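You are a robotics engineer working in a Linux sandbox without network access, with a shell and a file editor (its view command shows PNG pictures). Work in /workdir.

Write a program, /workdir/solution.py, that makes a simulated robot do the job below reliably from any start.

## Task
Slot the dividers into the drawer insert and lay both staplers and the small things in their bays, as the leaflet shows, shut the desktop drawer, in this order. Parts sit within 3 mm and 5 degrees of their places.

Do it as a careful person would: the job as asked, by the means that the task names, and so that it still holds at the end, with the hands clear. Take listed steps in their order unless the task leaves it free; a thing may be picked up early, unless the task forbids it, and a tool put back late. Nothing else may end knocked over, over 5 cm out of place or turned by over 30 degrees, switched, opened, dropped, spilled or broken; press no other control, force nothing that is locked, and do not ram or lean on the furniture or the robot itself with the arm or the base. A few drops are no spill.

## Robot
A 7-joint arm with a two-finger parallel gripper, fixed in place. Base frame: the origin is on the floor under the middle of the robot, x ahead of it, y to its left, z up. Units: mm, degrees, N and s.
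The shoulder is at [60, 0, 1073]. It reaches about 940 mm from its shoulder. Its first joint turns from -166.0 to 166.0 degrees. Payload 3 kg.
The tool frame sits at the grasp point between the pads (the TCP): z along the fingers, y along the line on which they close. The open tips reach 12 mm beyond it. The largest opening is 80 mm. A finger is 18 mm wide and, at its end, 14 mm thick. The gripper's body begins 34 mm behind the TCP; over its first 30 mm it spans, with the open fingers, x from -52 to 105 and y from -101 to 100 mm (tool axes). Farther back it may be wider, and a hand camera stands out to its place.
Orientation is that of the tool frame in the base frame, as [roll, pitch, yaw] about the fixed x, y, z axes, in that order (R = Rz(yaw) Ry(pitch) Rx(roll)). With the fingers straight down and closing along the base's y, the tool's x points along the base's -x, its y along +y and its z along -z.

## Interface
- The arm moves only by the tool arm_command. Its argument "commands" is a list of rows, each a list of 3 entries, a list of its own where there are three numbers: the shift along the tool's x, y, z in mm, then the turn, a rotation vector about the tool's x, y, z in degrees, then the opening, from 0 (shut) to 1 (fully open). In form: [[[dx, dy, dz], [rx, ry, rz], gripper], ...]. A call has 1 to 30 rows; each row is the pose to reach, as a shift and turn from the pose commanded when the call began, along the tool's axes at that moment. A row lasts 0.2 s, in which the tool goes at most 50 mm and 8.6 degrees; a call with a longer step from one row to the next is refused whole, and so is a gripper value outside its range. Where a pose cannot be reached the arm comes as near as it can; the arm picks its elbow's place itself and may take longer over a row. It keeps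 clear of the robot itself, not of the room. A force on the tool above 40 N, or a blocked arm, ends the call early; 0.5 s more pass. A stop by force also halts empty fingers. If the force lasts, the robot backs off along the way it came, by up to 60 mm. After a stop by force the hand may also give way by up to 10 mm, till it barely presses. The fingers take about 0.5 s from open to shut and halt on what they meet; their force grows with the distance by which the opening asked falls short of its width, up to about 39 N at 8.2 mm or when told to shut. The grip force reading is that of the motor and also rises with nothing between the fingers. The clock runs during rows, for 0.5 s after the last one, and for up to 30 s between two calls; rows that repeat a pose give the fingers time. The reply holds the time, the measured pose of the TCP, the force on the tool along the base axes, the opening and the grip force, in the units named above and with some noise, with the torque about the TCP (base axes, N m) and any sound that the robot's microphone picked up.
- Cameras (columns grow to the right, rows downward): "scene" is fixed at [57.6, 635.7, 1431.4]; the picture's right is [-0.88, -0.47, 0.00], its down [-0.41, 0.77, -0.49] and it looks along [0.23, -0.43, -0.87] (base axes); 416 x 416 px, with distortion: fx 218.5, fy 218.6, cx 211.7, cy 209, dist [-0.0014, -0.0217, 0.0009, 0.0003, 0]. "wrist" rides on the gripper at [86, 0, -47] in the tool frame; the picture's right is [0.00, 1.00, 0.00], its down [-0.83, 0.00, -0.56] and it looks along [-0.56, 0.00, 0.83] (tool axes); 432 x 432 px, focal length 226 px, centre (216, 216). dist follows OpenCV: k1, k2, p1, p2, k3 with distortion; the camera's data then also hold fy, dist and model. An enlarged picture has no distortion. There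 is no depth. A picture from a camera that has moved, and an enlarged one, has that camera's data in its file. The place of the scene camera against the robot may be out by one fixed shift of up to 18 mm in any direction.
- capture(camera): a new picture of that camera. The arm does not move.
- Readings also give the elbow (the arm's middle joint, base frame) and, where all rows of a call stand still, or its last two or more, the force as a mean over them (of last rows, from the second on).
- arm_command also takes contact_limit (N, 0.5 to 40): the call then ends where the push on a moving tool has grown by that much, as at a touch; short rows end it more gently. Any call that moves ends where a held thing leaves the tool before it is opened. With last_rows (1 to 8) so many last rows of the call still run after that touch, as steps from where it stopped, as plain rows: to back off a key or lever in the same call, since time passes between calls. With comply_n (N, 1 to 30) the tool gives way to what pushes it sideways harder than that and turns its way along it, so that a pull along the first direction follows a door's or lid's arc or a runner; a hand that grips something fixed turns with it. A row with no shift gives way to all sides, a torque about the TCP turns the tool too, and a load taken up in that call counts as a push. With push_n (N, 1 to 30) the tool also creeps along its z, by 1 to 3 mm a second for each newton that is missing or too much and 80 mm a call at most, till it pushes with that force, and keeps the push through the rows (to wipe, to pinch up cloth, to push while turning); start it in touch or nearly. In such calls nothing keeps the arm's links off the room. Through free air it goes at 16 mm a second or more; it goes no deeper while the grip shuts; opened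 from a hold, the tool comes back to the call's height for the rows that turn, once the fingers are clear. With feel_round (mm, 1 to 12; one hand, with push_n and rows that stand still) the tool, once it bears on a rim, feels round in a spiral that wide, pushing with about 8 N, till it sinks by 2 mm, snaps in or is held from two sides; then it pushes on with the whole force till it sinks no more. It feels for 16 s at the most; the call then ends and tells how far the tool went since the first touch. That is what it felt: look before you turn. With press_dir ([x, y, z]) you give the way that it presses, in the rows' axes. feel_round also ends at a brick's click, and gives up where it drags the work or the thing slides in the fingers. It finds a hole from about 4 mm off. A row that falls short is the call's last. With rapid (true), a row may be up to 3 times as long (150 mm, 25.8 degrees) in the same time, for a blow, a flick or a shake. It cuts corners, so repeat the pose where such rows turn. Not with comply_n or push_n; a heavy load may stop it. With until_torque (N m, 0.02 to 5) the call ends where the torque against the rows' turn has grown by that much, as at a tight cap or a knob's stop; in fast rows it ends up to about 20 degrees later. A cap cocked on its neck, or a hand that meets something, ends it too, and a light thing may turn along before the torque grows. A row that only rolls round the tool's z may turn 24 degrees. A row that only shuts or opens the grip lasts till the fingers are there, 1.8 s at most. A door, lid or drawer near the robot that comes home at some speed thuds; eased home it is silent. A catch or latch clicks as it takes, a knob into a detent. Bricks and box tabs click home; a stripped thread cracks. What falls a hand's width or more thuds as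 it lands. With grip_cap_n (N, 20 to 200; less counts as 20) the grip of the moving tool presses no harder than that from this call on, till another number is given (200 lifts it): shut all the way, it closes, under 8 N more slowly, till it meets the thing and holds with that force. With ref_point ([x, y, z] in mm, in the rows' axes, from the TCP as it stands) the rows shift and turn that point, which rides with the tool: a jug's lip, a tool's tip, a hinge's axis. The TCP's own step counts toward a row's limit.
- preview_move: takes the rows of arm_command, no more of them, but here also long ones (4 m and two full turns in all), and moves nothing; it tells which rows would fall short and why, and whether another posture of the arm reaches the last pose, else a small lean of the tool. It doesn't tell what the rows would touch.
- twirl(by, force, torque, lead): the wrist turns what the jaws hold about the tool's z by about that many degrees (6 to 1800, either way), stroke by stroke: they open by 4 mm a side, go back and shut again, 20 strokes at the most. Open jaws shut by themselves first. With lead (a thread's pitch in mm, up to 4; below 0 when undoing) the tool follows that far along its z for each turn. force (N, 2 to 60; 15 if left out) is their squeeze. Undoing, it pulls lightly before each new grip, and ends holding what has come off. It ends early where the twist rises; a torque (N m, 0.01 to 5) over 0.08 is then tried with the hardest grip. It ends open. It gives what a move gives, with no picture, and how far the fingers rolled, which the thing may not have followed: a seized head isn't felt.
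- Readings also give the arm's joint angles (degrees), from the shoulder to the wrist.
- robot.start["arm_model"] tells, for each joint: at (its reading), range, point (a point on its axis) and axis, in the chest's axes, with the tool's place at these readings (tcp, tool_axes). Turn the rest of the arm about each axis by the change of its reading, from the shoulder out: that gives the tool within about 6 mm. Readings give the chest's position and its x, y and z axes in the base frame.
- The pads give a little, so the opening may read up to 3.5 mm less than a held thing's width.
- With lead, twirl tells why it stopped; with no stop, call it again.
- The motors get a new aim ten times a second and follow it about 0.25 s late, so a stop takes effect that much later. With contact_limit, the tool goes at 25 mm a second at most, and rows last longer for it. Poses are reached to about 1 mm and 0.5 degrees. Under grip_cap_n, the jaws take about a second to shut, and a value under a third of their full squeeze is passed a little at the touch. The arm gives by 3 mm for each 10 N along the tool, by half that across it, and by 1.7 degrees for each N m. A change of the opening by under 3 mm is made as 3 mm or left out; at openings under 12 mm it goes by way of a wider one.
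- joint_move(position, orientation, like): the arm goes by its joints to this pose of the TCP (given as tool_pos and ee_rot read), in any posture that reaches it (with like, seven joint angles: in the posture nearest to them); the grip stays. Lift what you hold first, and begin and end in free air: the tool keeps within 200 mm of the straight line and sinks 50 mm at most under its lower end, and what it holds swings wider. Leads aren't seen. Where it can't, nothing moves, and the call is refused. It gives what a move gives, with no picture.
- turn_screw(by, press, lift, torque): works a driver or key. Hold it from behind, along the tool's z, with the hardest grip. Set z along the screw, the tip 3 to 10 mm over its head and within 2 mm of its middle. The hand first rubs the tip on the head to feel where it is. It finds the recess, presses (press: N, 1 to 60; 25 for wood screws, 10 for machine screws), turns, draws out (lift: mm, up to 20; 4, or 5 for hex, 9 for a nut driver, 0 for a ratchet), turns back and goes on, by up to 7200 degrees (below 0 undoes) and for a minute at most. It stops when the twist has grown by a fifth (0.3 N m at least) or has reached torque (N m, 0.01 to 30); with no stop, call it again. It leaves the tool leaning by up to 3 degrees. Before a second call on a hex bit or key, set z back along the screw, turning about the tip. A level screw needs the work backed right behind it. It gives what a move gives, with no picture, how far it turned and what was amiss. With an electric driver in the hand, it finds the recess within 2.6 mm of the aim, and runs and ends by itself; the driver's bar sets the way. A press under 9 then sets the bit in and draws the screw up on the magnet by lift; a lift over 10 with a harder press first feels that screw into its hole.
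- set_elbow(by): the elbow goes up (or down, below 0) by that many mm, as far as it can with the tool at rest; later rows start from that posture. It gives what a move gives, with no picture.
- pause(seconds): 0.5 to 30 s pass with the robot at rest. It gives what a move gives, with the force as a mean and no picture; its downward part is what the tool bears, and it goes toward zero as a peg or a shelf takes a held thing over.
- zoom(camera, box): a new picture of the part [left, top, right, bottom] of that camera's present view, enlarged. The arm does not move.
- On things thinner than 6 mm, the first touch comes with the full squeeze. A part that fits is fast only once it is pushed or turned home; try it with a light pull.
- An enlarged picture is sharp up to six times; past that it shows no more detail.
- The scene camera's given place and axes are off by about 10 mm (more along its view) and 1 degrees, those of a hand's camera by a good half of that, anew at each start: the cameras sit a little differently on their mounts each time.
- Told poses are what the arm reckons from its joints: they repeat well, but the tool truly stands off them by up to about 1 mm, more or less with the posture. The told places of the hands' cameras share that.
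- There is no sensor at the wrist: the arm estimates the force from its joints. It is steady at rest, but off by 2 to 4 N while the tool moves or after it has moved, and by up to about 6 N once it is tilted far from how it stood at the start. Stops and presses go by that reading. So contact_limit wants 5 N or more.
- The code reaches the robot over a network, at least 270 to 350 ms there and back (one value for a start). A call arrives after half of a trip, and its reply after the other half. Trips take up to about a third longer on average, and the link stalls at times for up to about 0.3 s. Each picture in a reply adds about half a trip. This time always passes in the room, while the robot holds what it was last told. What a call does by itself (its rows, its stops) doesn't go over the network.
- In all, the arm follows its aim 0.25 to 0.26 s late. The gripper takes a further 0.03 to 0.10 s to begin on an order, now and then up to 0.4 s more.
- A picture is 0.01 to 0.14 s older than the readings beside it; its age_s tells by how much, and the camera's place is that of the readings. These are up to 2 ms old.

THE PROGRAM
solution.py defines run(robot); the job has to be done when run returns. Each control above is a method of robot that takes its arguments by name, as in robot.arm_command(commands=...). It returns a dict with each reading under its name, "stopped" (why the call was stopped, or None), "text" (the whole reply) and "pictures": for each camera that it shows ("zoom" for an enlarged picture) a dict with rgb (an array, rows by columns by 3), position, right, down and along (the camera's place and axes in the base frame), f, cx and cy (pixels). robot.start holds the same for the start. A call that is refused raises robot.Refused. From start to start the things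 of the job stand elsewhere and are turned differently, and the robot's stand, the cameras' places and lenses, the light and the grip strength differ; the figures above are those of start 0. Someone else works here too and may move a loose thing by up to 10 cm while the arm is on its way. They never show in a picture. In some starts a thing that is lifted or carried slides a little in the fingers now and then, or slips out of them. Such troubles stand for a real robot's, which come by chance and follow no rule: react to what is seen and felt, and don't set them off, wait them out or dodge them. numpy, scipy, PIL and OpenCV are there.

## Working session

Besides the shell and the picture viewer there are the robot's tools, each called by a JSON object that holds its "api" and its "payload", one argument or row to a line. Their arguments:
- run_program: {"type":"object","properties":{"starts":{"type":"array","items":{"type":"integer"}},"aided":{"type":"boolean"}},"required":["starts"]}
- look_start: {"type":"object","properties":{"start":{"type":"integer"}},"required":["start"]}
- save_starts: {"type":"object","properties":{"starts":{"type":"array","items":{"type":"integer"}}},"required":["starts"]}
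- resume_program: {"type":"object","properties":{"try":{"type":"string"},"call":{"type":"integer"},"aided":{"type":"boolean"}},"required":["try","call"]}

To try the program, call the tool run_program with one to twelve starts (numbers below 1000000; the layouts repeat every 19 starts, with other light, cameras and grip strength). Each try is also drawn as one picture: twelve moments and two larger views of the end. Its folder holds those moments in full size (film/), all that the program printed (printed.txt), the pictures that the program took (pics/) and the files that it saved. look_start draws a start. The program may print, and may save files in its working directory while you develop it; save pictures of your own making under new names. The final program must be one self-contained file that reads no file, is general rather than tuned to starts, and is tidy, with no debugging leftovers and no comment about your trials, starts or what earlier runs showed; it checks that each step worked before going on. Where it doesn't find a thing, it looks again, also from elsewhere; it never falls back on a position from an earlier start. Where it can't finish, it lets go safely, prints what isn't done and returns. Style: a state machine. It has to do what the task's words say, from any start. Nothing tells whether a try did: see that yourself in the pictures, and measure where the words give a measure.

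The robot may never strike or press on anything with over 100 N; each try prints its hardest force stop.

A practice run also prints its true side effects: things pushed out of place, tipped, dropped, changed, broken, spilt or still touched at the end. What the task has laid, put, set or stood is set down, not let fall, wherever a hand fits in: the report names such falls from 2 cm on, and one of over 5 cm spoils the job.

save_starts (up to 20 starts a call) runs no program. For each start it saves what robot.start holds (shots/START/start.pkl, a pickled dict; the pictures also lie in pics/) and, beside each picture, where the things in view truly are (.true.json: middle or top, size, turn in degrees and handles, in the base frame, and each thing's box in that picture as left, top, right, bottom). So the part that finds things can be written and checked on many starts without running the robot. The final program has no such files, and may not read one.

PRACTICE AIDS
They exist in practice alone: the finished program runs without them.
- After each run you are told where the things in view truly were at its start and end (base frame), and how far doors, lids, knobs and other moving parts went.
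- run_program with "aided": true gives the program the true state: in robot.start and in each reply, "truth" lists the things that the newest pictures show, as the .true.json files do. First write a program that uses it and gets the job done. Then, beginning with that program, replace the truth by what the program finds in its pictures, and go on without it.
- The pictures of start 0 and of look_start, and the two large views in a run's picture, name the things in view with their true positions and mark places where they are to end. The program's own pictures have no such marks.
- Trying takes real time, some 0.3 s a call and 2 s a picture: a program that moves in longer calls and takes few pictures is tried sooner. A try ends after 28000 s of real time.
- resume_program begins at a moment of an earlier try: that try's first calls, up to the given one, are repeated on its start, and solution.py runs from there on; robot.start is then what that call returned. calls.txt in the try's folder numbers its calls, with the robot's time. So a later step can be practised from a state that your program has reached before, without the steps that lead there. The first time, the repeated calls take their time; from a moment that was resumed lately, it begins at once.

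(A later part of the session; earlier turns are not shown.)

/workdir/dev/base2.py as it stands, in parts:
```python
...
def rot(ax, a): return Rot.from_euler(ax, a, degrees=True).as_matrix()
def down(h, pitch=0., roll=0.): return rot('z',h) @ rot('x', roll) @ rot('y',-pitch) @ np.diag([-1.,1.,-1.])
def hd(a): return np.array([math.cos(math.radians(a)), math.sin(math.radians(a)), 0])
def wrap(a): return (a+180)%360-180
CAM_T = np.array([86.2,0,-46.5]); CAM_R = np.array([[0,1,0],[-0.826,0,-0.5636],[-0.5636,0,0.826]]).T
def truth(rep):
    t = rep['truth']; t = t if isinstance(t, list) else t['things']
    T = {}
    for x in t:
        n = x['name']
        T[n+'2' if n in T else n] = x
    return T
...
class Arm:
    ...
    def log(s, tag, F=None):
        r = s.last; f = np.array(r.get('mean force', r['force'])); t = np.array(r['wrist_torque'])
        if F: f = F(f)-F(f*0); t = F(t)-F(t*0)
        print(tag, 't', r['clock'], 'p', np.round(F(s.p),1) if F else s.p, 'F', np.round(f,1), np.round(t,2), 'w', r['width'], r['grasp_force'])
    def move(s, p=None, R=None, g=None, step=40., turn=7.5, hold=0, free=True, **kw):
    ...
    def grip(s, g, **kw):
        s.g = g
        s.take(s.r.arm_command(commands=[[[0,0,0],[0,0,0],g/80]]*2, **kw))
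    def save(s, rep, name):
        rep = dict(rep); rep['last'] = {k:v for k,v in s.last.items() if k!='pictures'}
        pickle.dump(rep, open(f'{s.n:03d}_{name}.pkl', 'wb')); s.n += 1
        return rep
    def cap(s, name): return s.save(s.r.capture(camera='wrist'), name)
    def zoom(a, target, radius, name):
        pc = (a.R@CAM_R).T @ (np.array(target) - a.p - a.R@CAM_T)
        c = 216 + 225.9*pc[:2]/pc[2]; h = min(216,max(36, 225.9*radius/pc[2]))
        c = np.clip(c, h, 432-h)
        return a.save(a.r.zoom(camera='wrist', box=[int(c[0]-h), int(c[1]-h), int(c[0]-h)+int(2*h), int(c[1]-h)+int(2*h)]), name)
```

```bash
cd /workdir/dev; cut -c1-200 ../runs/009*/printed.txt | grep -v "insert" | head -42; tail -1 ../runs/009*/calls.txt
```

```text
grip t 10.9 p [ 67.4 660.2 780.8] F [-0.2 -0.3  2.4] [ 0.12 -0.18 -0.01] w 3.4 39.7
hover t 20.6 p [-72.3 -13.4 833.4] F [ 0.3 -0.6  0.5] [-0.04 -0.03 -0.01] w 3.1 40.4
   TRUE plain divider [-72.1   1.5 819. ] -45.0 3 [797.0, 842.0] 
   TRUE plain divider2 [-258.7  -65.   766. ] -41.0 0 [748.0, 784.0] 
in t 22.9 p [-72.1 -13.4 823.9] F [-0.6 -0.3  1.4] [ 0.01 -0.06  0.08] w 3.1 40.3
lean t 24.5 p [-72.1 -16.1 823.8] F [-0.6 -0.2  0.4] [-0.09  0.08  0.06] w 3.1 40.4
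down t 26.6 p [-72.2 -16.2 816.3] F [ 1.6 -0.1  2.6] [ 0.04  0.18 -0.16] w 3.1 40.2
level t 28.1 p [-71.6 -13.6 814.4] F [ 1.5 -1.   1.8] [ 0.13  0.3  -0.07] w 3.1 39.9
seat t 30.8 p [-72.3 -13.3 795.9] F [-0.  -1.2  4.6] [ 0.36 -0.11  0.08] w 3.1 39.9
open t 32.4 p [-72.3 -13.2 795.9] F [-0.8  0.3 -0.7] [-0.12 -0.13  0.09] w 12.2 0.1
   TRUE plain divider [-72.8   0.8 781. ] -45.0 0 [763.0, 799.0] 
   TRUE plain divider2 [-258.7  -65.   766. ] -41.0 0 [748.0, 784.0] 
grip t 43.1 p [120.9 612.3 779.9] F [ 0.7 -0.6  2.4] [0.09 0.06 0.05] w 3.9 40.4
hover t 52.8 p [ -2.1 -13.8 832.9] F [-0.6 -1.1  1.1] [ 0.03 -0.04 -0.02] w 3.9 40.2
   TRUE plain divider2 [ -2.8   1.5 820. ] -45.0 3 [797.0, 842.0] 
in t 55.0 p [ -2.3 -12.9 822.9] F [1.1 0.8 1.1] [-0.06  0.23 -0.02] w 3.9 40.1
lean t 56.6 p [ -2.3 -16.7 823.2] F [0.9 0.6 1.3] [-0.04  0.16 -0.03] w 3.9 40.5
down t 58.7 p [ -1.9 -16.6 816.2] F [ 0.4 -1.1  0.4] [ 0.06  0.1  -0.02] w 3.9 39.6
level t 60.5 p [ -2.1 -13.7 814. ] F [ 1.3 -0.2  1.5] [ 0.03  0.17 -0.04] w 3.9 40.4
seat t 63.1 p [ -1.8 -13.4 795. ] F [ 0.1 -0.8  4.4] [-0.07 -0.01  0.  ] w 3.9 40.0
open t 64.5 p [ -2.  -13.6 793.4] F [ 0.4 -0.9  1.9] [ 0.04 -0.01 -0.05] w 12.0 0.0
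   TRUE plain divider2 [ -2.1   0.8 781. ] -45.0 0 [763.0, 799.0] 
grip t 75.6 p [147.8 588.9 780.3] F [ 0.1 -1.   1.8] [ 0.02 -0.02 -0.03] w 3.4 39.7
hover t 85.6 p [ 70.1 -12.9 832.3] F [ 0.7 -0.3 -0.1] [-0.1   0.04 -0.01] w 3.4 39.8
   TRUE notched divider [ 70.1   2.2 819. ] -45.0 3 [796.0, 841.0] 
in t 87.8 p [ 70.  -12.9 822.8] F [ 0.3  0.9 -0.3] [-0.15  0.04  0.  ] w 3.4 40.1
lean t 89.5 p [ 69.7 -15.8 822.9] F [0.3 0.7 1.3] [-0.08  0.05  0.  ] w 3.4 40.4
down t 91.5 p [ 69.7 -16.  816.1] F [ 0.6 -0.9  0.9] [ 0.04  0.09 -0.04] w 3.4 39.8
level t 93.3 p [ 69.9 -13.2 813.5] F [-0.6 -1.5  1.4] [0.11 0.04 0.03] w 3.4 40.6
seat t 95.9 p [ 70.4 -13.  795.6] F [ 2.9 -2.4  6.9] [ 0.32  0.26 -0.05] w 3.4 40.4
open t 98.1 p [ 70.4 -12.9 795.6] F [ 2.6 -0.8  1.1] [-0.02  0.23 -0.08] w 12.2 0.1
   TRUE notched divider [ 70.1   0.8 781. ] -44.0 0 [763.0, 799.0] 
grip t 110.0 p [104.5 648.2 786. ] F [ 1.1 -0.9  2.1] [0.1  0.15 0.  ] w 3.4 40.4
hover t 120.9 p [ 73.6   0.1 844.7] F [ 0.6 -0.4  3.1] [-0.04  0.06 -0.05] w 3.4 39.2
   TRUE short divider [ 73.6   0.1 824. ] -135.0 1 [805.0, 844.0] 
in t 123.1 p [ 73.5   0.1 834.8] F [2.1 0.6 2.1] [-0.06  0.23 -0.05] w 3.4 40.0
lean t 124.7 p [ 69.9   0.3 834.4] F [1.3 0.4 1.7] [-0.07  0.16 -0.03] w 3.4 39.9
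down t 126.7 p [ 69.9   0.5 827.4] F [1.8 0.2 1.8] [-0.04  0.32 -0.01] w 3.4 39.4
level t 128.3 p [ 71.4   0.1 824. ] F [ 0.1 -0.2  1. ] [-0.08 -0.01 -0.07] w 3.4 40.3
  >> stopped in row 7: the force on the tool changed by as much as was asked; the commanded pose now lies on the ro
seat t 130.5 p [ 71.5   0.8 811.1] F [-0.4 -1.8  1.5] [-0.04  0.    0.  ] w 3.4 39.9
open t 131.7 p [ 71.4   0.4 811.1] F [-0.2 -1.1  1.3] [-0.04  0.06 -0.09] w 11.4 0.0
95 160.1 s capture
```

```bash
cd /workdir; cat > dev/exp_full.py <<'EOF'

SH = np.array([60,0,1073.])
def stretch(p, R):
    d = p - 207*R[:,2] - SH; ax = d@R[:,2]
    return math.hypot(ax, math.sqrt(d@d-ax*ax)-88)
def azim(p): return math.degrees(math.atan2(p[1], p[0]-60))
def lean(p, R):
    ax = hd(azim(p)-90)
    for l in range(0,40,2):
        Q = Rot.from_rotvec(ax*l, degrees=True).as_matrix()@R
        if stretch(p,Q) < 708: return Q, l
    return Q, l

def run(robot):
    a = Arm(robot)
    T = truth(robot.start)
    dr = T['desktop drawer']
    u = -np.array(dr['axis']); u /= np.linalg.norm(u); yaw = math.degrees(math.atan2(u[1], u[0]))
    c = (np.array(dr['centre']) + 51.3*u + np.array(dr['handles'][0]) + 141.3*u)/2; c[2] = 0; D = rot('z', yaw-90)
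    W = lambda x,y,z: c + D@np.array([x,y,z]); F = lambda p: D.T@(p-c)
    def show(r, *names):
        for k,v in truth(r).items():
            if k in names: print('   TRUE', k, np.round(F(np.array(v['centre'])),1), wrap(v.get('yaw',0)-yaw+90), v.get('tilt'), v.get('foot_top_z'), v.get('now',''))
    def inhand(tag, name):
        v = truth(a.cap(tag+'_'+name.replace(' ','-'))).get(name)
        if v: print('   HAND', tag, name, np.round(a.R.T@(np.array(v['centre'])-a.p),1), v['tilt'], a.w, a.last['clock'])
    def cam_at(pos, h, pitch):
        R = down(h, pitch); p = pos - R@CAM_T
        while stretch(p, R) > 705: p = p - 10*hd(azim(p))
        a.move(p, R, g=80, hold=2)
    def look(t, h, pitch, dist):
        R = down(h, pitch); cam_at(t - rot('z',h)@rot('y',-(pitch+30))@np.array([0,0,-dist]), h, pitch)
    def insert_views(tag):
        cam_at(W(0,-45,1000), yaw, -15); a.cap(tag)
        for x in (-75,75):
            for y in (-50,50): a.zoom(W(x,y,780), 90, tag+'z')
    def fresh(name, p0):
        for i in range(3):
            t = truth(a.cap('pre_'+name.replace(' ','-'))).get(name)
            return t is None or np.linalg.norm(np.array(t['centre'])-p0) < 2.5, t
    az = azim(c)+np.random.default_rng(int(a.p[0]*10)).uniform(-12,12)
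    a.move(SH+hd(az)*450+Z*130, down(az,-8), hold=2); a.cap('survey')
    cam_at(W(0,110,1130), yaw, 18); a.cap('leaf'); a.zoom(W(150,440,830), 130, 'leafz')
    cam_at(W(0,0,1000), yaw, 0)
    for box in ([55,275,145,365],[287,275,377,365]): a.save(robot.zoom(camera='wrist', box=box), 'fingz')
    for dh, x, y in ((-90,-110,0),(90,110,0),(170,0,70)):
        cam_at(W(x,y,1000), yaw+dh, -8); a.cap('cal')
        for x in (-75,75): a.zoom(W(x,0,780), 120, 'calz')
    insert_views('ins')
    for name, x in (('plain divider',-72),('plain divider2',-2),('notched divider',70),('short divider',71.5)):
        if x == -72:
            for dh in (0,-50,50):
                look(W(-280,-55,770), yaw+10+dh, -5, 270); a.cap('rack'); a.zoom(W(-280,-55,770), 150, 'rackz')
        t = T[name]; short = name.startswith('short')
        pitch = 0 if short else -15; dz = 2 if short else -4; off = 0 if short else 14
        for k in range(3):
            p = np.array(t['centre']); p0 = p.copy(); h = t['yaw']+90
            p[2] = 784+dz; p -= off*hd(h)
            while stretch(p, down(h,pitch)) > 708: pitch += 2
            R = down(h, pitch)
            a.move([*p[:2], 900], R, g=20)
            a.move(p+Z*40, R, hold=1)
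            ok, t = fresh(name, p0)
            if ok: break
            print('MOVED', name, t)
        a.move(p, R, step=10); e = (a.p-p)@hd(h); ez = a.p[2]-p[2]
        a.grip(0); inhand('grip', name); print('pitch', pitch)
        a.move(p+Z*25, R, step=8)
        a.move([*p[:2], 900], R); inhand('lift', name)
        H = yaw-90 if short else yaw; uu = hd(H); tilt = 1 if short else 3
        R = down(H, pitch+tilt)
        def P(s, z, tl): return W(x,0,z) + uu*s + rot('z',H)@rot('y',-tl)@np.array([e-off,0,36+dz+ez])
        z1 = 796.5 if short else 791.5
        s0 = 2.5 if short else -4.5; a.move(P(s0,868,tilt), R); inhand('over', name)
        a.move(P(s0,z1+10,tilt), R, step=25); inhand('hover', name); a.move(P(2.5,z1+10,tilt), R, step=25)
        a.move(P(2.5,z1,tilt), R, step=4, free=False)
        a.move(P(-1.2,z1,tilt), R, step=2, free=False)
        a.move(P(-1.2,z1-7,tilt), R, step=2, hold=2, free=False); a.log('down', F)
        R = down(H, pitch)
        a.move(P(0,z1-10,0), R, step=2, turn=1.5, free=False)
        a.move(P(0,775.5 if short else 762,0), R, step=3, hold=2, contact_limit=8); a.log('seat', F)
        a.grip(12)
        a.move([*a.ap[:2],900], R, step=25)
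        show(a.cap('done'), name, 'drawer insert')
    insert_views('div')
    for name, x, y, tz in (('red stapler',-108.5,0,37),('blue stapler',-37,0,37),('orange tape roll',107.5,-47.5,21),('green staple remover',34,47.5,25),('yellow staple refill',34,-47.5,24)):
        key = name.split()[0]
        look(W(340,-10,760), yaw-15, -8, 380); t = truth(a.cap('board')).get(name, T[name])
        for k in range(3):
            p = np.array(t['centre']); p0 = p.copy()
            for dh in (-50,50):
                look(p, azim(p)+dh, 0, 230); a.zoom(p, 105 if 'stapler' in name else 60, 'th_'+key)
            pitch = {'green':10,'yellow':-15,'orange':-15}.get(key, 0)
            h = azim(p) if key == 'orange' else t['yaw']+90+(180 if 'stapler' in name else 0); H = yaw
            if key == 'yellow' and abs(wrap(h-azim(p))) > 90: h += 180
            if abs(wrap(h-azim(p)-45)) > 150: h += 180; H += 180; pitch = -20 if key == 'green' else pitch
            p[2] += tz - t['size'][2]/2
            R, l = lean(p, down(h, pitch)); print(name, 'lean', l, 'h', wrap(h-azim(p)))
            if key == 'orange': pitch = min(pitch+l, 0)
            a.move([*p[:2], 900], R, g=t['size'][0]+16)
            a.move(p+Z*55, R, hold=1)
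            ok, t2 = fresh(name, p0)
            if ok: break
            t = t2; print('MOVED', name, t)
        a.move(p, R, step=5, contact_limit=8)
        a.grip(0); inhand('grip', name)
        a.move([*p[:2], 910], R, step=25); inhand('lift', name)
        R = down(H, pitch)
        a.move(W(x,y,910), R); inhand('over', name)
        a.move(W(x,y,805+tz), R, step=25); inhand('hover', name)
        a.move(W(x,y,{'orange':812,'yellow':794}.get(key,763+tz)), R, step=4, contact_limit=7); a.log('set', F); inhand('set', name)
        a.grip(a.w+1.5); a.log('open', F)
        if a.last['grasp_force'] > 3: a.grip(a.w+3); a.log('open', F)
        a.move(a.ap+Z*25, R, step=6, free=False)
        a.move([*a.ap[:2],900], R, step=25)
        show(a.cap('done'), name, 'drawer insert')
    insert_views('full')
    R = down(yaw, 15)
    a.move(W(0,-200,900), R, g=0); a.cap('handle')
    a.move(W(0,-200,803), R, step=25)
    a.move(W(0,-150,803), R, step=4, contact_limit=5); a.log('touch', F); show(a.cap('push'), 'desktop drawer')
    for y in (-100,-40,10,25,35,45):
        a.move(W(0,y,803), R, step=4, contact_limit=25, hold=2); a.log('push', F); show(a.cap('push'), 'desktop drawer')
        if a.last['stopped']: break
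    a.move(a.ap-u*20, R); a.move(a.ap+Z*100, R)
    cam_at(W(0,0,1050), yaw, -10); show(a.cap('shut'), 'desktop drawer')
EOF
cat dev/base2.py dev/exp_full.py > solution.py
```

```text
(no output)
```

{"api": "run_program", "payload": {
  "starts": [20],
  "aided": true
}}

```text
start 20: the program ran to its end; ended at 451 s after 278 calls; force stops 0; side effects: none; picture: runs/010_start20/film.png
truly, at the start (base frame, mm): plain divider middle [76.0, 671.0, 766.0], turned -41.0 degrees; plain divider middle [130.0, 623.0, 766.0], turned -41.0 degrees; notched divider middle [157.0, 599.0, 766.0], turned -41.0 degrees; short divider middle [104.0, 648.0, 766.0], turned -41.0 degrees; red stapler middle [523.0, 318.0, 773.0], turned 135.0 degrees; blue stapler middle [574.0, 267.0, 773.0], turned 135.0 degrees; yellow staple refill middle [556.0, 122.0, 759.0], turned 83.0 degrees; green staple remover middle [633.0, 213.0, 765.0], turned -45.0 degrees; orange tape roll middle [682.0, 142.0, 749.0], turned 109.0 degrees; desktop drawer middle [322.0, 450.0, 777.0], slid to 200.0 (shut 0.0, open 200.0); drawer insert middle [358.0, 486.0, 776.0], turned -45.0 degrees; divider rack middle [116.0, 635.0, 750.0], turned -41.0 degrees
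truly, at the end (base frame, mm): plain divider middle [447.0, 676.0, 781.0], turned -45.0 degrees; plain divider middle [496.0, 626.0, 781.0], turned -45.0 degrees; notched divider middle [546.0, 576.0, 781.0], turned -45.0 degrees; short divider middle [548.0, 574.0, 781.0], turned -135.0 degrees; red stapler middle [421.0, 702.0, 788.0], turned 135.0 degrees; blue stapler middle [472.0, 652.0, 788.0], turned 135.0 degrees; yellow staple refill middle [488.0, 568.0, 774.0], turned 135.0 degrees; green staple remover middle [555.0, 634.0, 780.0], turned -45.0 degrees; orange tape roll middle [541.0, 515.0, 772.0], turned 141.0 degrees; desktop drawer middle [461.0, 588.0, 777.0], slid to 4.0 (shut 0.0, open 200.0); desktop drawer unit middle [505.0, 633.0, 792.0], turned -45.0 degrees; drawer insert middle [497.0, 625.0, 776.0], turned -45.0 degrees; divider rack middle [117.0, 634.0, 750.0], turned -41.0 degrees; stationery board middle [580.0, 262.0, 744.0], turned -45.0 degrees; drawer leaflet middle [708.0, 791.0, 873.0], turned -44.0 degrees
truly, parts that move: desktop drawer slides from 0 (shut) to 200 (open) mm: 200 at the start, 4 to 200 on the way, 4 at the end
 staple remover [ 1.3 -0.3  6.3] 0 27.1 346.7
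   HAND lift green staple remover [ 1.2 -0.3  7.7] 0 27.1 349.6
   HAND over green staple remover [ 2.  -0.5  6.7] 0 27.1 353.2
   HAND hover green staple remover [ 1.3 -0.2  7.2] 0 27.1 355.8
set t 359.4 p [ 34.1  47.8 788.4] F [ 0.5  0.1 -0.5] [-0.01  0.05  0.12] w 27.1 42.5
   HAND set green staple remover [ 2.  -0.2  6.1] 0 27.1 359.4
open t 361.6 p [ 33.9  47.7 788.3] F [ 0.5 -0.1  0.4] [0.13 0.02 0.16] w 28.3 0.0
   TRUE green staple remover [ 33.6  47.6 780. ] 0.0 0 [763.0, 798.0] 
   TRUE drawer insert [ -0.4  -0.5 776. ] 0.0 0 [759.0, 793.0] 
yellow staple refill lean 0 h -20.818596729370938
   HAND grip yellow staple refill [-3.7  0.  12.8] 0 34.3 389.7
   HAND lift yellow staple refill [-3.   0.3 13.4] 0 34.3 392.7
   HAND over yellow staple refill [-3.3  0.3 12.4] 0 34.3 396.6
   HAND hover yellow staple refill [-3.  -0.3 12.9] 0 34.3 399.2
set t 402.4 p [ 33.7 -47.5 794.5] F [0.1 1.1 0.8] [0.07 0.03 0.21] w 34.3 43.1
   HAND set yellow staple refill [-3.1 -0.7 13.1] 0 34.3 402.4
open t 404.7 p [ 33.7 -47.7 794.7] F [0.2 0.8 1.4] [0.11 0.02 0.21] w 36.0 0.4
   TRUE yellow staple refill [ 34.3 -47.9 879. ] -180.0 0 [868.0, 890.0] 
   TRUE drawer insert [ -0.4  -0.5 776. ] 0.0 0 [759.0, 793.0] 
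  >> heard: thud
  >> stopped in row 13: the force on the tool changed by as much as was asked; the commanded pose now lies on the r
touch t 423.0 p [  -0.3 -154.7  802.9] F [ 1.5 -0.8 -1.7] [0.16 0.12 0.2 ] w 0.0 31.0
   TRUE desktop drawer [  0.4 -50.7 777. ] 45.0 None None 199.0
push t 427.6 p [  -0.3 -102.9  801.6] F [-0.1 -8.1 -4.4] [0.04 0.11 0.12] w 0.0 31.1
   TRUE desktop drawer [  0.4   0.2 777. ] 45.0 None None 148.4
push t 432.6 p [ -0.3 -43.5 801.8] F [-0.6 -9.2 -4.6] [ 0.36 -0.18 -0.06] w 0.0 30.5
   TRUE desktop drawer [  0.4  59.6 777. ] 45.0 None None 88.6
push t 437.0 p [ -0.4   6.5 801. ] F [  2.8 -10.4  -2.5] [0.28 0.13 0.12] w 0.0 31.0
   TRUE desktop drawer [ -0.4 109.8 777. ] 45.0 None None 38.9
push t 439.6 p [ -0.4  21.2 800.9] F [-1.1 -9.4 -3.2] [ 0.28 -0.21  0.1 ] w 0.0 31.1
   TRUE desktop drawer [ -0.4 124.  777. ] 45.0 None None 24.4
push t 442.0 p [ -0.6  31.5 801.1] F [-0.3 -8.2 -3.1] [ 0.18 -0.08  0.19] w 0.0 30.8
   TRUE desktop drawer [  0.4 134.6 777. ] 45.0 None None 13.8
push t 444.3 p [ -0.5  41.2 800.9] F [ 2.4 -9.6 -3.4] [0.16 0.27 0.22] w 0.0 30.7
   TRUE desktop drawer [  0.4 144.5 777. ] 45.0 None None 4.1
   TRUE desktop drawer [  0.4 144.5 777. ] 45.0 None None 4.0
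```

```bash
cd /workdir/dev; cut -c1-170 ../runs/010*/printed.txt | grep -v "insert" | head -85
```

```text
   HAND grip plain divider [-16.6  -0.4  10.6] 1 3.4 65.4
pitch -15
   HAND lift plain divider [-16.8   0.3  11. ] 1 3.4 69.8
   HAND over plain divider [-16.5   0.1  10.7] 3 3.4 73.0
   HAND hover plain divider [-16.4  -0.5  11. ] 3 3.4 75.4
down t 81.9 p [-71.9 -16.2 816.2] F [1.2 0.2 0.8] [0.19 0.05 0.  ] w 3.4 42.7
seat t 85.8 p [-72.3 -13.3 795.4] F [ 1.7 -2.2  3.4] [0.11 0.02 0.07] w 3.4 42.5
   TRUE plain divider [-71.8   0.2 781. ] 0.0 0 [763.0, 799.0] 
   HAND grip plain divider2 [-16.4   0.1  10.6] 1 3.4 99.2
pitch -15
   HAND lift plain divider2 [-16.8  -0.   11.1] 1 3.4 103.7
   HAND over plain divider2 [-16.7  -0.9  10.6] 3 3.4 106.9
   HAND hover plain divider2 [-17.3  -0.2  10.6] 3 3.4 109.3
down t 115.6 p [ -2.1 -15.3 816.1] F [ 1.9  0.8 -0.2] [0.08 0.2  0.13] w 3.4 42.6
seat t 119.8 p [ -1.4 -12.4 795.6] F [0.  0.7 3.5] [0.4  0.06 0.09] w 3.4 43.0
   TRUE plain divider2 [ -1.8   0.9 781. ] 0.0 0 [763.0, 799.0] 
   HAND grip notched divider [-16.9   0.   10.4] 1 3.4 132.8
pitch -15
   HAND lift notched divider [-16.9  -0.8  10.5] 1 3.4 137.2
   HAND over notched divider [-17.4  -0.2  10.4] 3 3.4 140.8
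   HAND hover notched divider [-18.2   0.2  10.1] 3 3.4 143.2
down t 149.4 p [ 69.7 -15.6 816.3] F [ 2.  -0.7  1.5] [0.31 0.28 0.07] w 3.4 42.6
seat t 153.5 p [ 69.7 -12.9 795.4] F [ 2.5 -1.6  5.3] [0.36 0.26 0.14] w 3.4 43.3
   TRUE notched divider [ 70.4   0.9 781. ] 0.0 0 [763.0, 799.0] 
   HAND grip short divider [ 1.2 -0.5 20.4] 1 3.6 167.2
pitch 0
   HAND lift short divider [ 1.  -0.2 21. ] 1 3.6 171.7
   HAND over short divider [ 1.3 -0.3 21. ] 1 3.6 176.0
   HAND hover short divider [ 1.1 -0.2 20.3] 1 3.6 178.4
down t 184.8 p [ 70.1   0.2 828. ] F [ 2.2 -0.5  0.4] [0.2  0.28 0.16] w 3.6 43.1
seat t 188.1 p [ 71.9  -0.2 813.8] F [1.5 0.9 0.7] [0.01 0.16 0.14] w 3.6 43.1
   TRUE short divider [ 71.8  -0.5 781. ] -90.0 0 [763.0, 799.0] 
red stapler lean 0 h 10.517745018703636
   HAND grip red stapler [ 0.5  0.2 10.5] 0 33.1 221.1
   HAND lift red stapler [-0.6 -0.  10.7] 0 33.1 224.1
   HAND over red stapler [-0.4  0.1 10.5] 0 33.1 227.8
   HAND hover red stapler [-0.1 -0.4 10.7] 0 33.1 230.1
set t 233.7 p [-108.5    0.1  800.3] F [ 0.2 -1.1 -2. ] [ 0.26 -0.05  0.04] w 33.1 42.6
   HAND set red stapler [-0.2 -0.  11.3] 0 33.1 233.7
open t 236.0 p [-108.7    0.4  799.7] F [ 0.3 -0.2 -1. ] [ 0.23 -0.01  0.11] w 34.6 0.1
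   TRUE red stapler [-108.5    0.2  788. ] -180.0 0 [763.0, 814.0] 
blue stapler lean 0 h 17.550142262087547
   HAND grip blue stapler [-0.4 -0.  11.4] 0 33.1 263.4
   HAND lift blue stapler [-0.8 -0.7 10.6] 0 33.1 266.4
   HAND over blue stapler [-1.3 -0.1 10.9] 0 33.1 269.9
   HAND hover blue stapler [-0.8 -0.2 10.9] 0 33.1 272.2
set t 275.8 p [-37.3   0.1 799.8] F [ 1.5  0.9 -1.6] [-0.04  0.21  0.22] w 33.1 43.4
   HAND set blue stapler [-0.8 -0.1 10.8] 0 33.1 275.8
open t 278.2 p [-37.3   0.1 800.1] F [ 1.6  0.8 -0. ] [-0.06  0.27  0.2 ] w 35.0 0.1
   TRUE blue stapler [-37.1   0.9 788. ] -180.0 0 [763.0, 814.0] 
orange tape roll lean 0 h 0.0
   HAND grip orange tape roll [-2.6 -0.2 10. ] 0 46.8 306.5
   HAND lift orange tape roll [-2.8 -0.8 10.3] 0 46.8 309.5
   HAND over orange tape roll [-2.7 -0.3 10.9] 0 46.8 313.3
   HAND hover orange tape roll [-3.   0.2 10.5] 0 46.8 315.8
set t 318.0 p [107.4 -47.4 812.7] F [ 0.9 -1.5  2.2] [0.36 0.12 0.15] w 46.8 43.0
   HAND set orange tape roll [-3.   0.2 10.3] 0 46.8 318.0
open t 320.2 p [107.1 -47.2 812.7] F [ 1.  -1.3  3.8] [0.3  0.16 0.06] w 48.7 0.1
   TRUE orange tape roll [107.1 -47.2 772. ] -174.0 0 [763.0, 782.0] 
green staple remover lean 0 h 24.6085028045145
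   HAND grip green staple remover [ 1.3 -0.3  6.3] 0 27.1 346.7
   HAND lift green staple remover [ 1.2 -0.3  7.7] 0 27.1 349.6
   HAND over green staple remover [ 2.  -0.5  6.7] 0 27.1 353.2
   HAND hover green staple remover [ 1.3 -0.2  7.2] 0 27.1 355.8
set t 359.4 p [ 34.1  47.8 788.4] F [ 0.5  0.1 -0.5] [-0.01  0.05  0.12] w 27.1 42.5
   HAND set green staple remover [ 2.  -0.2  6.1] 0 27.1 359.4
open t 361.6 p [ 33.9  47.7 788.3] F [ 0.5 -0.1  0.4] [0.13 0.02 0.16] w 28.3 0.0
   TRUE green staple remover [ 33.6  47.6 780. ] 0.0 0 [763.0, 798.0] 
yellow staple refill lean 0 h -20.818596729370938
   HAND grip yellow staple refill [-3.7  0.  12.8] 0 34.3 389.7
   HAND lift yellow staple refill [-3.   0.3 13.4] 0 34.3 392.7
   HAND over yellow staple refill [-3.3  0.3 12.4] 0 34.3 396.6
   HAND hover yellow staple refill [-3.  -0.3 12.9] 0 34.3 399.2
set t 402.4 p [ 33.7 -47.5 794.5] F [0.1 1.1 0.8] [0.07 0.03 0.21] w 34.3 43.1
   HAND set yellow staple refill [-3.1 -0.7 13.1] 0 34.3 402.4
open t 404.7 p [ 33.7 -47.7 794.7] F [0.2 0.8 1.4] [0.11 0.02 0.21] w 36.0 0.4
   TRUE yellow staple refill [ 34.3 -47.9 879. ] -180.0 0 [868.0, 890.0] 
  >> heard: thud
  >> stopped in row 13: the force on the tool changed by as much as was asked; the commanded pose now lies on the r
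touch t 423.0 p [  -0.3 -154.7  802.9] F [ 1.5 -0.8 -1.7] [0.16 0.12 0.2 ] w 0.0 31.0
   TRUE desktop drawer [  0.4 -50.7 777. ] 45.0 None None 199.0
push t 427.6 p [  -0.3 -102.9  801.6] F [-0.1 -8.1 -4.4] [0.04 0.11 0.12] w 0.0 31.1
   TRUE desktop drawer [  0.4   0.2 777. ] 45.0 None None 148.4
push t 432.6 p [ -0.3 -43.5 801.8] F [-0.6 -9.2 -4.6] [ 0.36 -0.18 -0.06] w 0.0 30.5
   TRUE desktop drawer [  0.4  59.6 777. ] 45.0 None None 88.6
```

```bash
cd /workdir; python3 - <<'EOF'
s=open('dev/exp_full.py').read()
s=s.replace("a.grip(a.w+1.5); a.log('open', F)","a.grip({'yellow':37.3,'green':31,'orange':51}.get(key,35.3)); a.log('open', F)")
s=s.replace("for y in (-100,-40,10,25,35,45):","for y in (-80,0,40,56):")
s=s.replace("def run(robot):\n","def run(robot):\n    import sys; sys.stdout = open('log.txt','w',buffering=1)\n")
open('dev/exp_full.py','w').write(s)
EOF
cat dev/base2.py dev/exp_full.py > solution.py
```

```text
(no output)
```

{"api": "run_program", "payload": {
  "starts": [0,2,4,6,7,8,14,15,16,18],
  "aided": true
}}

```text
start 0: the program ran to its end; ended at 433 s after 275 calls; force stops 0; side effects: none; picture: runs/011_start0/film.png
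truly, at the start (base frame, mm): plain divider middle [140.0, 727.0, 766.0], turned -59.0 degrees; plain divider middle [177.0, 666.0, 766.0], turned -59.0 degrees; notched divider middle [196.0, 635.0, 766.0], turned -59.0 degrees; short divider middle [160.0, 697.0, 766.0], turned -59.0 degrees; red stapler middle [559.0, 354.0, 773.0], turned 135.0 degrees; blue stapler middle [573.0, 269.0, 773.0], turned -48.0 degrees; yellow staple refill middle [642.0, 149.0, 758.0], turned 61.0 degrees; green staple remover middle [729.0, 222.0, 762.0], turned 41.0 degrees; orange tape roll middle [730.0, 310.0, 757.0], turned -45.0 degrees; desktop drawer middle [358.0, 485.0, 777.0], slid to 200.0 (shut 0.0, open 200.0); stationery board middle [615.0, 297.0, 744.0], turned -45.0 degrees
truly, at the end (base frame, mm): plain divider middle [535.0, 664.0, 781.0], turned -45.0 degrees; notched divider middle [585.0, 614.0, 781.0], turned -45.0 degrees; short divider middle [149.0, 718.0, 760.0], turned -59.0 degrees; yellow staple refill middle [525.0, 604.0, 774.0], turned 136.0 degrees; green staple remover middle [594.0, 673.0, 780.0], turned -45.0 degrees; orange tape roll middle [579.0, 553.0, 772.0], turned -23.0 degrees; desktop drawer middle [499.0, 626.0, 777.0], slid to 0.0 (shut 0.0, open 200.0); desktop drawer unit middle [541.0, 668.0, 792.0], turned -45.0 degrees; drawer insert middle [536.0, 663.0, 776.0], turned -45.0 degrees; divider rack middle [168.0, 681.0, 750.0], turned -59.0 degrees; drawer leaflet middle [686.0, 867.0, 873.0], turned -41.0 degrees; stationery board middle [615.0, 297.0, 744.0], turned -45.0 degrees
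truly, parts that move: desktop drawer slides from 0 (shut) to 200 (open) mm: 200 at the start, -0 to 200 on the way, 0 at the end

start 2: the program ran to its end; ended at 432 s after 275 calls; force stops 0; side effects: none; picture: runs/011_start2/film.png
truly, at the start (base frame, mm): plain divider middle [597.0, 324.0, 766.0], turned -90.0 degrees; plain divider middle [596.0, 252.0, 766.0], turned -90.0 degrees; notched divider middle [596.0, 216.0, 766.0], turned -90.0 degrees; short divider middle [598.0, 288.0, 766.0], turned -90.0 degrees; red stapler middle [645.0, -245.0, 773.0], turned 90.0 degrees; blue stapler middle [645.0, -317.0, 773.0], turned 90.0 degrees; yellow staple refill middle [573.0, -418.0, 759.0], turned 21.0 degrees; green staple remover middle [670.0, -390.0, 765.0], turned 32.0 degrees; orange tape roll middle [700.0, -483.0, 749.0], turned -114.0 degrees; desktop drawer middle [596.0, -10.0, 777.0], slid to 200.0 (shut 0.0, open 200.0); drawer insert middle [647.0, -10.0, 776.0], turned -90.0 degrees; divider rack middle [596.0, 270.0, 750.0], turned -90.0 degrees
truly, at the end (base frame, mm): plain divider middle [848.0, -6.0, 781.0], turned -90.0 degrees; notched divider middle [590.0, 171.0, 746.0], turned 90.0 degrees; short divider middle [848.0, -79.0, 781.0], turned 180.0 degrees; yellow staple refill middle [801.0, -43.0, 774.0], turned 90.0 degrees; green staple remover middle [894.0, -43.0, 780.0], turned -90.0 degrees; orange tape roll middle [781.0, -476.0, 749.0], turned -116.0 degrees; desktop drawer middle [796.0, -10.0, 777.0], slid to 0.0 (shut 0.0, open 200.0); desktop drawer unit middle [855.0, -10.0, 792.0], turned -90.0 degrees; drawer insert middle [848.0, -8.0, 776.0], turned -90.0 degrees;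 divider rack middle [596.0, 270.0, 750.0], turned -90.0 degrees; stationery board middle [645.0, -325.0, 744.0], turned -90.0 degrees; drawer leaflet middle [1103.0, 17.0, 873.0], turned -88.0 degrees
truly, parts that move: desktop drawer slides from 0 (shut) to 200 (open) mm: 200 at the start, -0 to 200 on the way, 0 at the end

start 4: the program ran to its end; ended at 450 s after 276 calls; force stops 0; side effects: none; picture: runs/011_start4/film.png
truly, at the start (base frame, mm): plain divider middle [180.0, 770.0, 766.0], turned -40.0 degrees; plain divider middle [235.0, 723.0, 766.0], turned -40.0 degrees; notched divider middle [263.0, 700.0, 766.0], turned -40.0 degrees; short divider middle [209.0, 748.0, 766.0], turned -40.0 degrees; red stapler middle [559.0, 354.0, 773.0], turned 135.0 degrees; blue stapler middle [609.0, 303.0, 773.0], turned 135.0 degrees; yellow staple refill middle [771.0, 310.0, 759.0], turned -106.0 degrees; green staple remover middle [665.0, 274.0, 765.0], turned 141.0 degrees; orange tape roll middle [733.0, 226.0, 754.0], turned -138.0 degrees; desktop drawer middle [358.0, 485.0, 777.0], slid to 200.0 (shut 0.0, open 200.0); drawer insert middle [394.0, 521.0, 776.0], turned -45.0 degrees; stationery board middle [615.0, 297.0, 744.0], turned -45.0 degrees
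truly, at the end (base frame, mm): plain divider middle [534.0, 665.0, 781.0], turned -45.0 degrees; notched divider middle [584.0, 614.0, 781.0], turned -45.0 degrees; short divider middle [585.0, 613.0, 781.0], turned -135.0 degrees; yellow staple refill middle [525.0, 604.0, 774.0], turned -44.0 degrees; green staple remover middle [679.0, 275.0, 765.0], turned 157.0 degrees; orange tape roll middle [578.0, 552.0, 772.0], turned -111.0 degrees; desktop drawer middle [499.0, 626.0, 777.0], slid to 0.0 (shut 0.0, open 200.0); desktop drawer unit middle [541.0, 668.0, 792.0], turned -45.0 degrees; drawer insert middle [535.0, 664.0, 776.0], turned -45.0 degrees; divider rack middle [221.0, 735.0, 750.0], turned -40.0 degrees; stationery board middle [615.0, 297.0, 744.0], turned -45.0 degrees; drawer leaflet middle [767.0, 792.0, 873.0], turned -47.0 degrees
truly, parts that move: desktop drawer slides from 0 (shut) to 200 (open) mm: 200 at the start, -0 to 200 on the way, 0 at the end

start 6: the program ran to its end; ended at 428 s after 274 calls; force stops 0; side effects: none; picture: runs/011_start6/film.png
truly, at the start (base frame, mm): plain divider middle [303.0, 680.0, 766.0], turned -50.0 degrees; plain divider middle [349.0, 624.0, 766.0], turned -50.0 degrees; notched divider middle [372.0, 597.0, 766.0], turned -50.0 degrees; short divider middle [327.0, 653.0, 766.0], turned -50.0 degrees; red stapler middle [700.0, 283.0, 773.0], turned 135.0 degrees; blue stapler middle [751.0, 232.0, 773.0], turned 135.0 degrees; yellow staple refill middle [745.0, 89.0, 759.0], turned 93.0 degrees; green staple remover middle [841.0, 135.0, 764.0], turned -104.0 degrees; orange tape roll middle [877.0, 209.0, 757.0], turned -64.0 degrees; desktop drawer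 middle [499.0, 414.0, 777.0], slid to 200.0 (shut 0.0, open 200.0)
truly, at the end (base frame, mm): plain divider middle [675.0, 593.0, 781.0], turned -45.0 degrees; notched divider middle [725.0, 542.0, 781.0], turned -45.0 degrees; short divider middle [726.0, 541.0, 781.0], turned -135.0 degrees; blue stapler middle [650.0, 618.0, 788.0], turned 135.0 degrees; yellow staple refill middle [668.0, 535.0, 774.0], turned 135.0 degrees; green staple remover middle [733.0, 601.0, 780.0], turned -44.0 degrees; orange tape roll middle [710.0, 481.0, 772.0], turned -48.0 degrees; desktop drawer middle [640.0, 556.0, 777.0], slid to 0.0 (shut 0.0, open 200.0); desktop drawer unit middle [682.0, 598.0, 792.0], turned -45.0 degrees; drawer insert middle [676.0, 592.0, 776.0], turned -45.0 degrees; divider rack middle [338.0, 638.0, 750.0], turned -50.0 degrees; drawer leaflet middle [881.0, 745.0, 873.0], turned -44.0 degrees; stationery board middle [757.0, 226.0, 744.0], turned -45.0 degrees
truly, parts that move: desktop drawer slides from 0 (shut) to 200 (open) mm: 200 at the start, -0 to 200 on the way, 0 at the end

start 7: the program ran to its end; ended at 436 s after 269 calls; force stops 0; side effects: none; picture: runs/011_start7/film.png
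truly, at the start (base frame, mm): plain divider middle [154.0, 524.0, 766.0], turned -46.0 degrees; plain divider middle [204.0, 473.0, 766.0], turned -46.0 degrees; notched divider middle [229.0, 447.0, 766.0], turned -46.0 degrees; short divider middle [180.0, 500.0, 766.0], turned -46.0 degrees; red stapler middle [594.0, 177.0, 773.0], turned 135.0 degrees; blue stapler middle [694.0, 238.0, 773.0], turned -132.0 degrees; yellow staple refill middle [629.0, -39.0, 758.0], turned 27.0 degrees; green staple remover middle [746.0, 31.0, 762.0], turned -66.0 degrees; orange tape roll middle [803.0, 98.0, 755.0], turned -88.0 degrees; desktop drawer middle [393.0, 308.0, 777.0], slid to 200.0 (shut 0.0, open 200.0); drawer insert middle [429.0, 344.0, 776.0], turned -45.0 degrees; divider rack middle [191.0, 486.0, 750.0], turned -46.0 degrees; desktop drawer unit middle [576.0, 492.0, 792.0], turned -45.0 degrees
truly, at the end (base frame, mm): plain divider middle [410.0, 426.0, 781.0], turned -45.0 degrees; plain divider middle [460.0, 377.0, 781.0], turned -45.0 degrees; notched divider middle [510.0, 327.0, 781.0], turned -45.0 degrees; short divider middle [512.0, 326.0, 781.0], turned -135.0 degrees; red stapler middle [384.0, 453.0, 788.0], turned 135.0 degrees; blue stapler middle [436.0, 404.0, 788.0], turned 135.0 degrees; yellow staple refill middle [452.0, 319.0, 774.0], turned 134.0 degrees; green staple remover middle [518.0, 386.0, 780.0], turned -45.0 degrees; orange tape roll middle [502.0, 267.0, 772.0], turned -50.0 degrees; desktop drawer middle [424.0, 340.0, 777.0], slid to 155.4 (shut 0.0, open 200.0); drawer insert middle [460.0, 376.0, 776.0], turned -45.0 degrees; desktop drawer unit middle [576.0, 492.0, 792.0], turned -45.0 degrees; divider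 rack middle [191.0, 486.0, 750.0], turned -46.0 degrees; stationery board middle [651.0, 121.0, 744.0], turned -45.0 degrees; drawer leaflet middle [756.0, 670.0, 873.0], turned -46.0 degrees
truly, parts that move: desktop drawer slides from 0 (shut) to 200 (open) mm: 200 at the start, 155.4 to 200 on the way, 155.4 at the end

start 8: the program ran to its end; ended at 449 s after 274 calls; force stops 1, the hardest at 40 N; side effects: none; picture: runs/011_start8/film.png
truly, at the start (base frame, mm): plain divider middle [245.0, 701.0, 766.0], turned -33.0 degrees; plain divider middle [305.0, 661.0, 766.0], turned -33.0 degrees; notched divider middle [335.0, 642.0, 766.0], turned -33.0 degrees; short divider middle [276.0, 682.0, 766.0], turned -33.0 degrees; red stapler middle [665.0, 318.0, 773.0], turned 135.0 degrees; blue stapler middle [716.0, 267.0, 773.0], turned 135.0 degrees; yellow staple refill middle [663.0, 149.0, 759.0], turned 80.0 degrees; green staple remover middle [860.0, 181.0, 757.0], turned -6.0 degrees; orange tape roll middle [836.0, 275.0, 757.0], turned -45.0 degrees; desktop drawer middle [464.0, 450.0, 777.0], slid to 200.0 (shut 0.0, open 200.0); stationery board middle [721.0, 262.0, 744.0], turned -45.0 degrees
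truly, at the end (base frame, mm): plain divider middle [641.0, 629.0, 781.0], turned -45.0 degrees; notched divider middle [691.0, 579.0, 781.0], turned -45.0 degrees; short divider middle [693.0, 578.0, 781.0], turned -135.0 degrees; yellow staple refill middle [632.0, 570.0, 774.0], turned 135.0 degrees; green staple remover middle [699.0, 638.0, 780.0], turned -44.0 degrees; orange tape roll middle [682.0, 515.0, 772.0], turned -19.0 degrees; desktop drawer middle [605.0, 591.0, 777.0], slid to -0.0 (shut 0.0, open 200.0); desktop drawer unit middle [647.0, 633.0, 792.0], turned -45.0 degrees; drawer insert middle [642.0, 628.0, 776.0], turned -45.0 degrees; divider rack middle [289.0, 671.0, 750.0], turned -33.0 degrees; drawer leaflet middle [823.0, 804.0, 873.0], turned -45.0 degrees; stationery board middle [721.0, 262.0, 744.0], turned -45.0 degrees
truly, parts that move: desktop drawer slides from 0 (shut) to 200 (open) mm: 200 at the start, -0 to 200 on the way, -0 at the end

start 14: the program ran to its end; ended at 446 s after 276 calls; force stops 1, the hardest at 50 N; side effects: none; picture: runs/011_start14/film.png
truly, at the start (base frame, mm): plain divider middle [175.0, 700.0, 766.0], turned -54.0 degrees; plain divider middle [217.0, 642.0, 766.0], turned -54.0 degrees; notched divider middle [239.0, 613.0, 766.0], turned -54.0 degrees; short divider middle [197.0, 672.0, 766.0], turned -54.0 degrees; red stapler middle [753.0, 391.0, 773.0], turned 105.0 degrees; blue stapler middle [631.0, 246.0, 773.0], turned -47.0 degrees; yellow staple refill middle [720.0, 211.0, 759.0], turned -15.0 degrees; green staple remover middle [781.0, 179.0, 757.0], turned -45.0 degrees; orange tape roll middle [801.0, 288.0, 757.0], turned -122.0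 degrees; desktop drawer middle [428.0, 485.0, 777.0], slid to 200.0 (shut 0.0, open 200.0); stationery board middle [693.0, 300.0, 744.0], turned -45.0 degrees; drawer insert middle [464.0, 521.0, 776.0], turned -45.0 degrees
truly, at the end (base frame, mm): plain divider middle [604.0, 665.0, 781.0], turned -44.0 degrees; notched divider middle [238.0, 613.0, 766.0], turned -54.0 degrees; short divider middle [657.0, 613.0, 781.0], turned -134.0 degrees; yellow staple refill middle [596.0, 607.0, 774.0], turned -45.0 degrees; orange tape roll middle [646.0, 555.0, 772.0], turned -99.0 degrees; desktop drawer middle [570.0, 625.0, 777.0], slid to -0.0 (shut 0.0, open 200.0); desktop drawer unit middle [611.0, 667.0, 792.0], turned -44.0 degrees; drawer insert middle [605.0, 664.0, 776.0], turned -44.0 degrees; divider rack middle [206.0, 657.0, 750.0], turned -54.0 degrees; stationery board middle [693.0, 300.0, 744.0], turned -45.0 degrees; drawer leaflet middle [719.0, 912.0, 873.0], turned -45.0 degrees
truly, parts that move: desktop drawer slides from 0 (shut) to 200 (open) mm: 200 at the start, -0 to 200 on the way, -0 at the end

start 15: the program ran to its end; ended at 440 s after 274 calls; force stops 1, the hardest at 41 N; side effects: none; picture: runs/011_start15/film.png
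truly, at the start (base frame, mm): plain divider middle [218.0, 799.0, 766.0], turned -50.0 degrees; plain divider middle [264.0, 744.0, 766.0], turned -50.0 degrees; notched divider middle [288.0, 716.0, 766.0], turned -50.0 degrees; short divider middle [242.0, 772.0, 766.0], turned -50.0 degrees; red stapler middle [594.0, 389.0, 773.0], turned 135.0 degrees; blue stapler middle [716.0, 471.0, 769.0], turned 46.0 degrees; yellow staple refill middle [593.0, 221.0, 759.0], turned -164.0 degrees; green staple remover middle [658.0, 277.0, 765.0], turned -146.0 degrees; orange tape roll middle [765.0, 345.0, 757.0], turned -45.0 degrees; desktop drawer middle [393.0, 520.0, 777.0], slid to 200.0 (shut 0.0, open 200.0); stationery board middle [651.0, 332.0, 744.0], turned -45.0 degrees
truly, at the end (base frame, mm): plain divider middle [570.0, 700.0, 781.0], turned -45.0 degrees; notched divider middle [621.0, 650.0, 781.0], turned -45.0 degrees; short divider middle [259.0, 759.0, 762.0], turned 7.0 degrees; blue stapler middle [715.0, 477.0, 765.0], turned 43.0 degrees; yellow staple refill middle [562.0, 641.0, 774.0], turned 135.0 degrees; green staple remover middle [630.0, 707.0, 780.0], turned -45.0 degrees; orange tape roll middle [613.0, 589.0, 772.0], turned -26.0 degrees; desktop drawer middle [534.0, 662.0, 777.0], slid to -0.0 (shut 0.0, open 200.0); desktop drawer unit middle [576.0, 704.0, 792.0], turned -45.0 degrees; drawer insert middle [571.0, 699.0, 776.0], turned -45.0 degrees; divider rack middle [253.0, 757.0, 750.0], turned -50.0 degrees; stationery board middle [650.0, 332.0, 744.0], turned -45.0 degrees; drawer leaflet middle [768.0, 868.0, 873.0], turned -44.0 degrees
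truly, parts that move: desktop drawer slides from 0 (shut) to 200 (open) mm: 200 at the start, -0 to 200 on the way, -0 at the end

start 16: the program ran to its end; ended at 434 s after 274 calls; force stops 0; side effects: none; picture: runs/011_start16/film.png
truly, at the start (base frame, mm): plain divider middle [184.0, 627.0, 766.0], turned -54.0 degrees; plain divider middle [226.0, 568.0, 766.0], turned -54.0 degrees; notched divider middle [247.0, 539.0, 766.0], turned -54.0 degrees; short divider middle [206.0, 598.0, 766.0], turned -54.0 degrees; red stapler middle [594.0, 248.0, 773.0], turned 135.0 degrees; blue stapler middle [645.0, 197.0, 773.0], turned 135.0 degrees; yellow staple refill middle [608.0, 44.0, 756.0], turned -128.0 degrees; green staple remover middle [746.0, 103.0, 763.0], turned -98.0 degrees; orange tape roll middle [765.0, 204.0, 757.0], turned -45.0 degrees; desktop drawer middle [393.0, 379.0, 777.0], slid to 200.0 (shut 0.0, open 200.0); divider rack middle [216.0, 583.0, 750.0], turned -54.0 degrees
truly, at the end (base frame, mm): plain divider middle [572.0, 558.0, 781.0], turned -45.0 degrees; notched divider middle [623.0, 506.0, 796.0], turned -45.0 degrees; short divider middle [624.0, 506.0, 795.0], turned -134.0 degrees; blue stapler middle [545.0, 583.0, 788.0], turned 135.0 degrees; yellow staple refill middle [560.0, 502.0, 774.0], turned -45.0 degrees; green staple remover middle [626.0, 567.0, 780.0], turned -45.0 degrees; orange tape roll middle [616.0, 448.0, 772.0], turned -17.0 degrees; desktop drawer middle [534.0, 520.0, 777.0], slid to -0.0 (shut 0.0, open 200.0); desktop drawer unit middle [576.0, 562.0, 792.0], turned -45.0 degrees; drawer insert middle [573.0, 556.0, 776.0], turned -45.0 degrees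; divider rack middle [215.0, 583.0, 750.0], turned -54.0 degrees; drawer leaflet middle [738.0, 745.0, 873.0], turned -48.0 degrees; stationery board middle [651.0, 191.0, 744.0], turned -45.0 degrees
truly, parts that move: desktop drawer slides from 0 (shut) to 200 (open) mm: 200 at the start, -0 to 200 on the way, -0 at the end

start 18: the program ran to its end; ended at 463 s after 277 calls; force stops 0; side effects: none; picture: runs/011_start18/film.png
truly, at the start (base frame, mm): plain divider middle [163.0, 617.0, 766.0], turned -51.0 degrees; plain divider middle [208.0, 561.0, 766.0], turned -51.0 degrees; notched divider middle [231.0, 533.0, 766.0], turned -51.0 degrees; short divider middle [187.0, 590.0, 766.0], turned -51.0 degrees; red stapler middle [594.0, 248.0, 773.0], turned 135.0 degrees; blue stapler middle [567.0, 112.0, 773.0], turned -64.0 degrees; yellow staple refill middle [679.0, 209.0, 759.0], turned 46.0 degrees; green staple remover middle [742.0, 59.0, 757.0], turned 146.0 degrees; orange tape roll middle [765.0, 204.0, 757.0], turned -45.0 degrees; desktop drawer middle [393.0, 379.0, 777.0], slid to 200.0 (shut 0.0, open 200.0); drawer insert middle [429.0, 415.0, 776.0], turned -45.0 degrees; stationery board middle [651.0, 191.0, 744.0], turned -45.0 degrees
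truly, at the end (base frame, mm): plain divider middle [570.0, 557.0, 781.0], turned -45.0 degrees; notched divider middle [620.0, 507.0, 781.0], turned -45.0 degrees; short divider middle [621.0, 505.0, 781.0], turned -135.0 degrees; yellow staple refill middle [562.0, 499.0, 774.0], turned 135.0 degrees; green staple remover middle [629.0, 567.0, 780.0], turned -45.0 degrees; orange tape roll middle [616.0, 445.0, 772.0], turned -17.0 degrees; desktop drawer middle [534.0, 520.0, 777.0], slid to -0.0 (shut 0.0, open 200.0); desktop drawer unit middle [576.0, 562.0, 792.0], turned -45.0 degrees; drawer insert middle [571.0, 556.0, 776.0], turned -45.0 degrees; divider rack middle [197.0, 575.0, 750.0], turned -51.0 degrees; drawer leaflet middle [767.0, 720.0, 873.0], turned -46.0 degrees; stationery board middle [650.0, 191.0, 744.0], turned -45.0 degrees
truly, parts that move: desktop drawer slides from 0 (shut) to 200 (open) mm: 200 at the start, -0 to 200 on the way, -0 at the end
```

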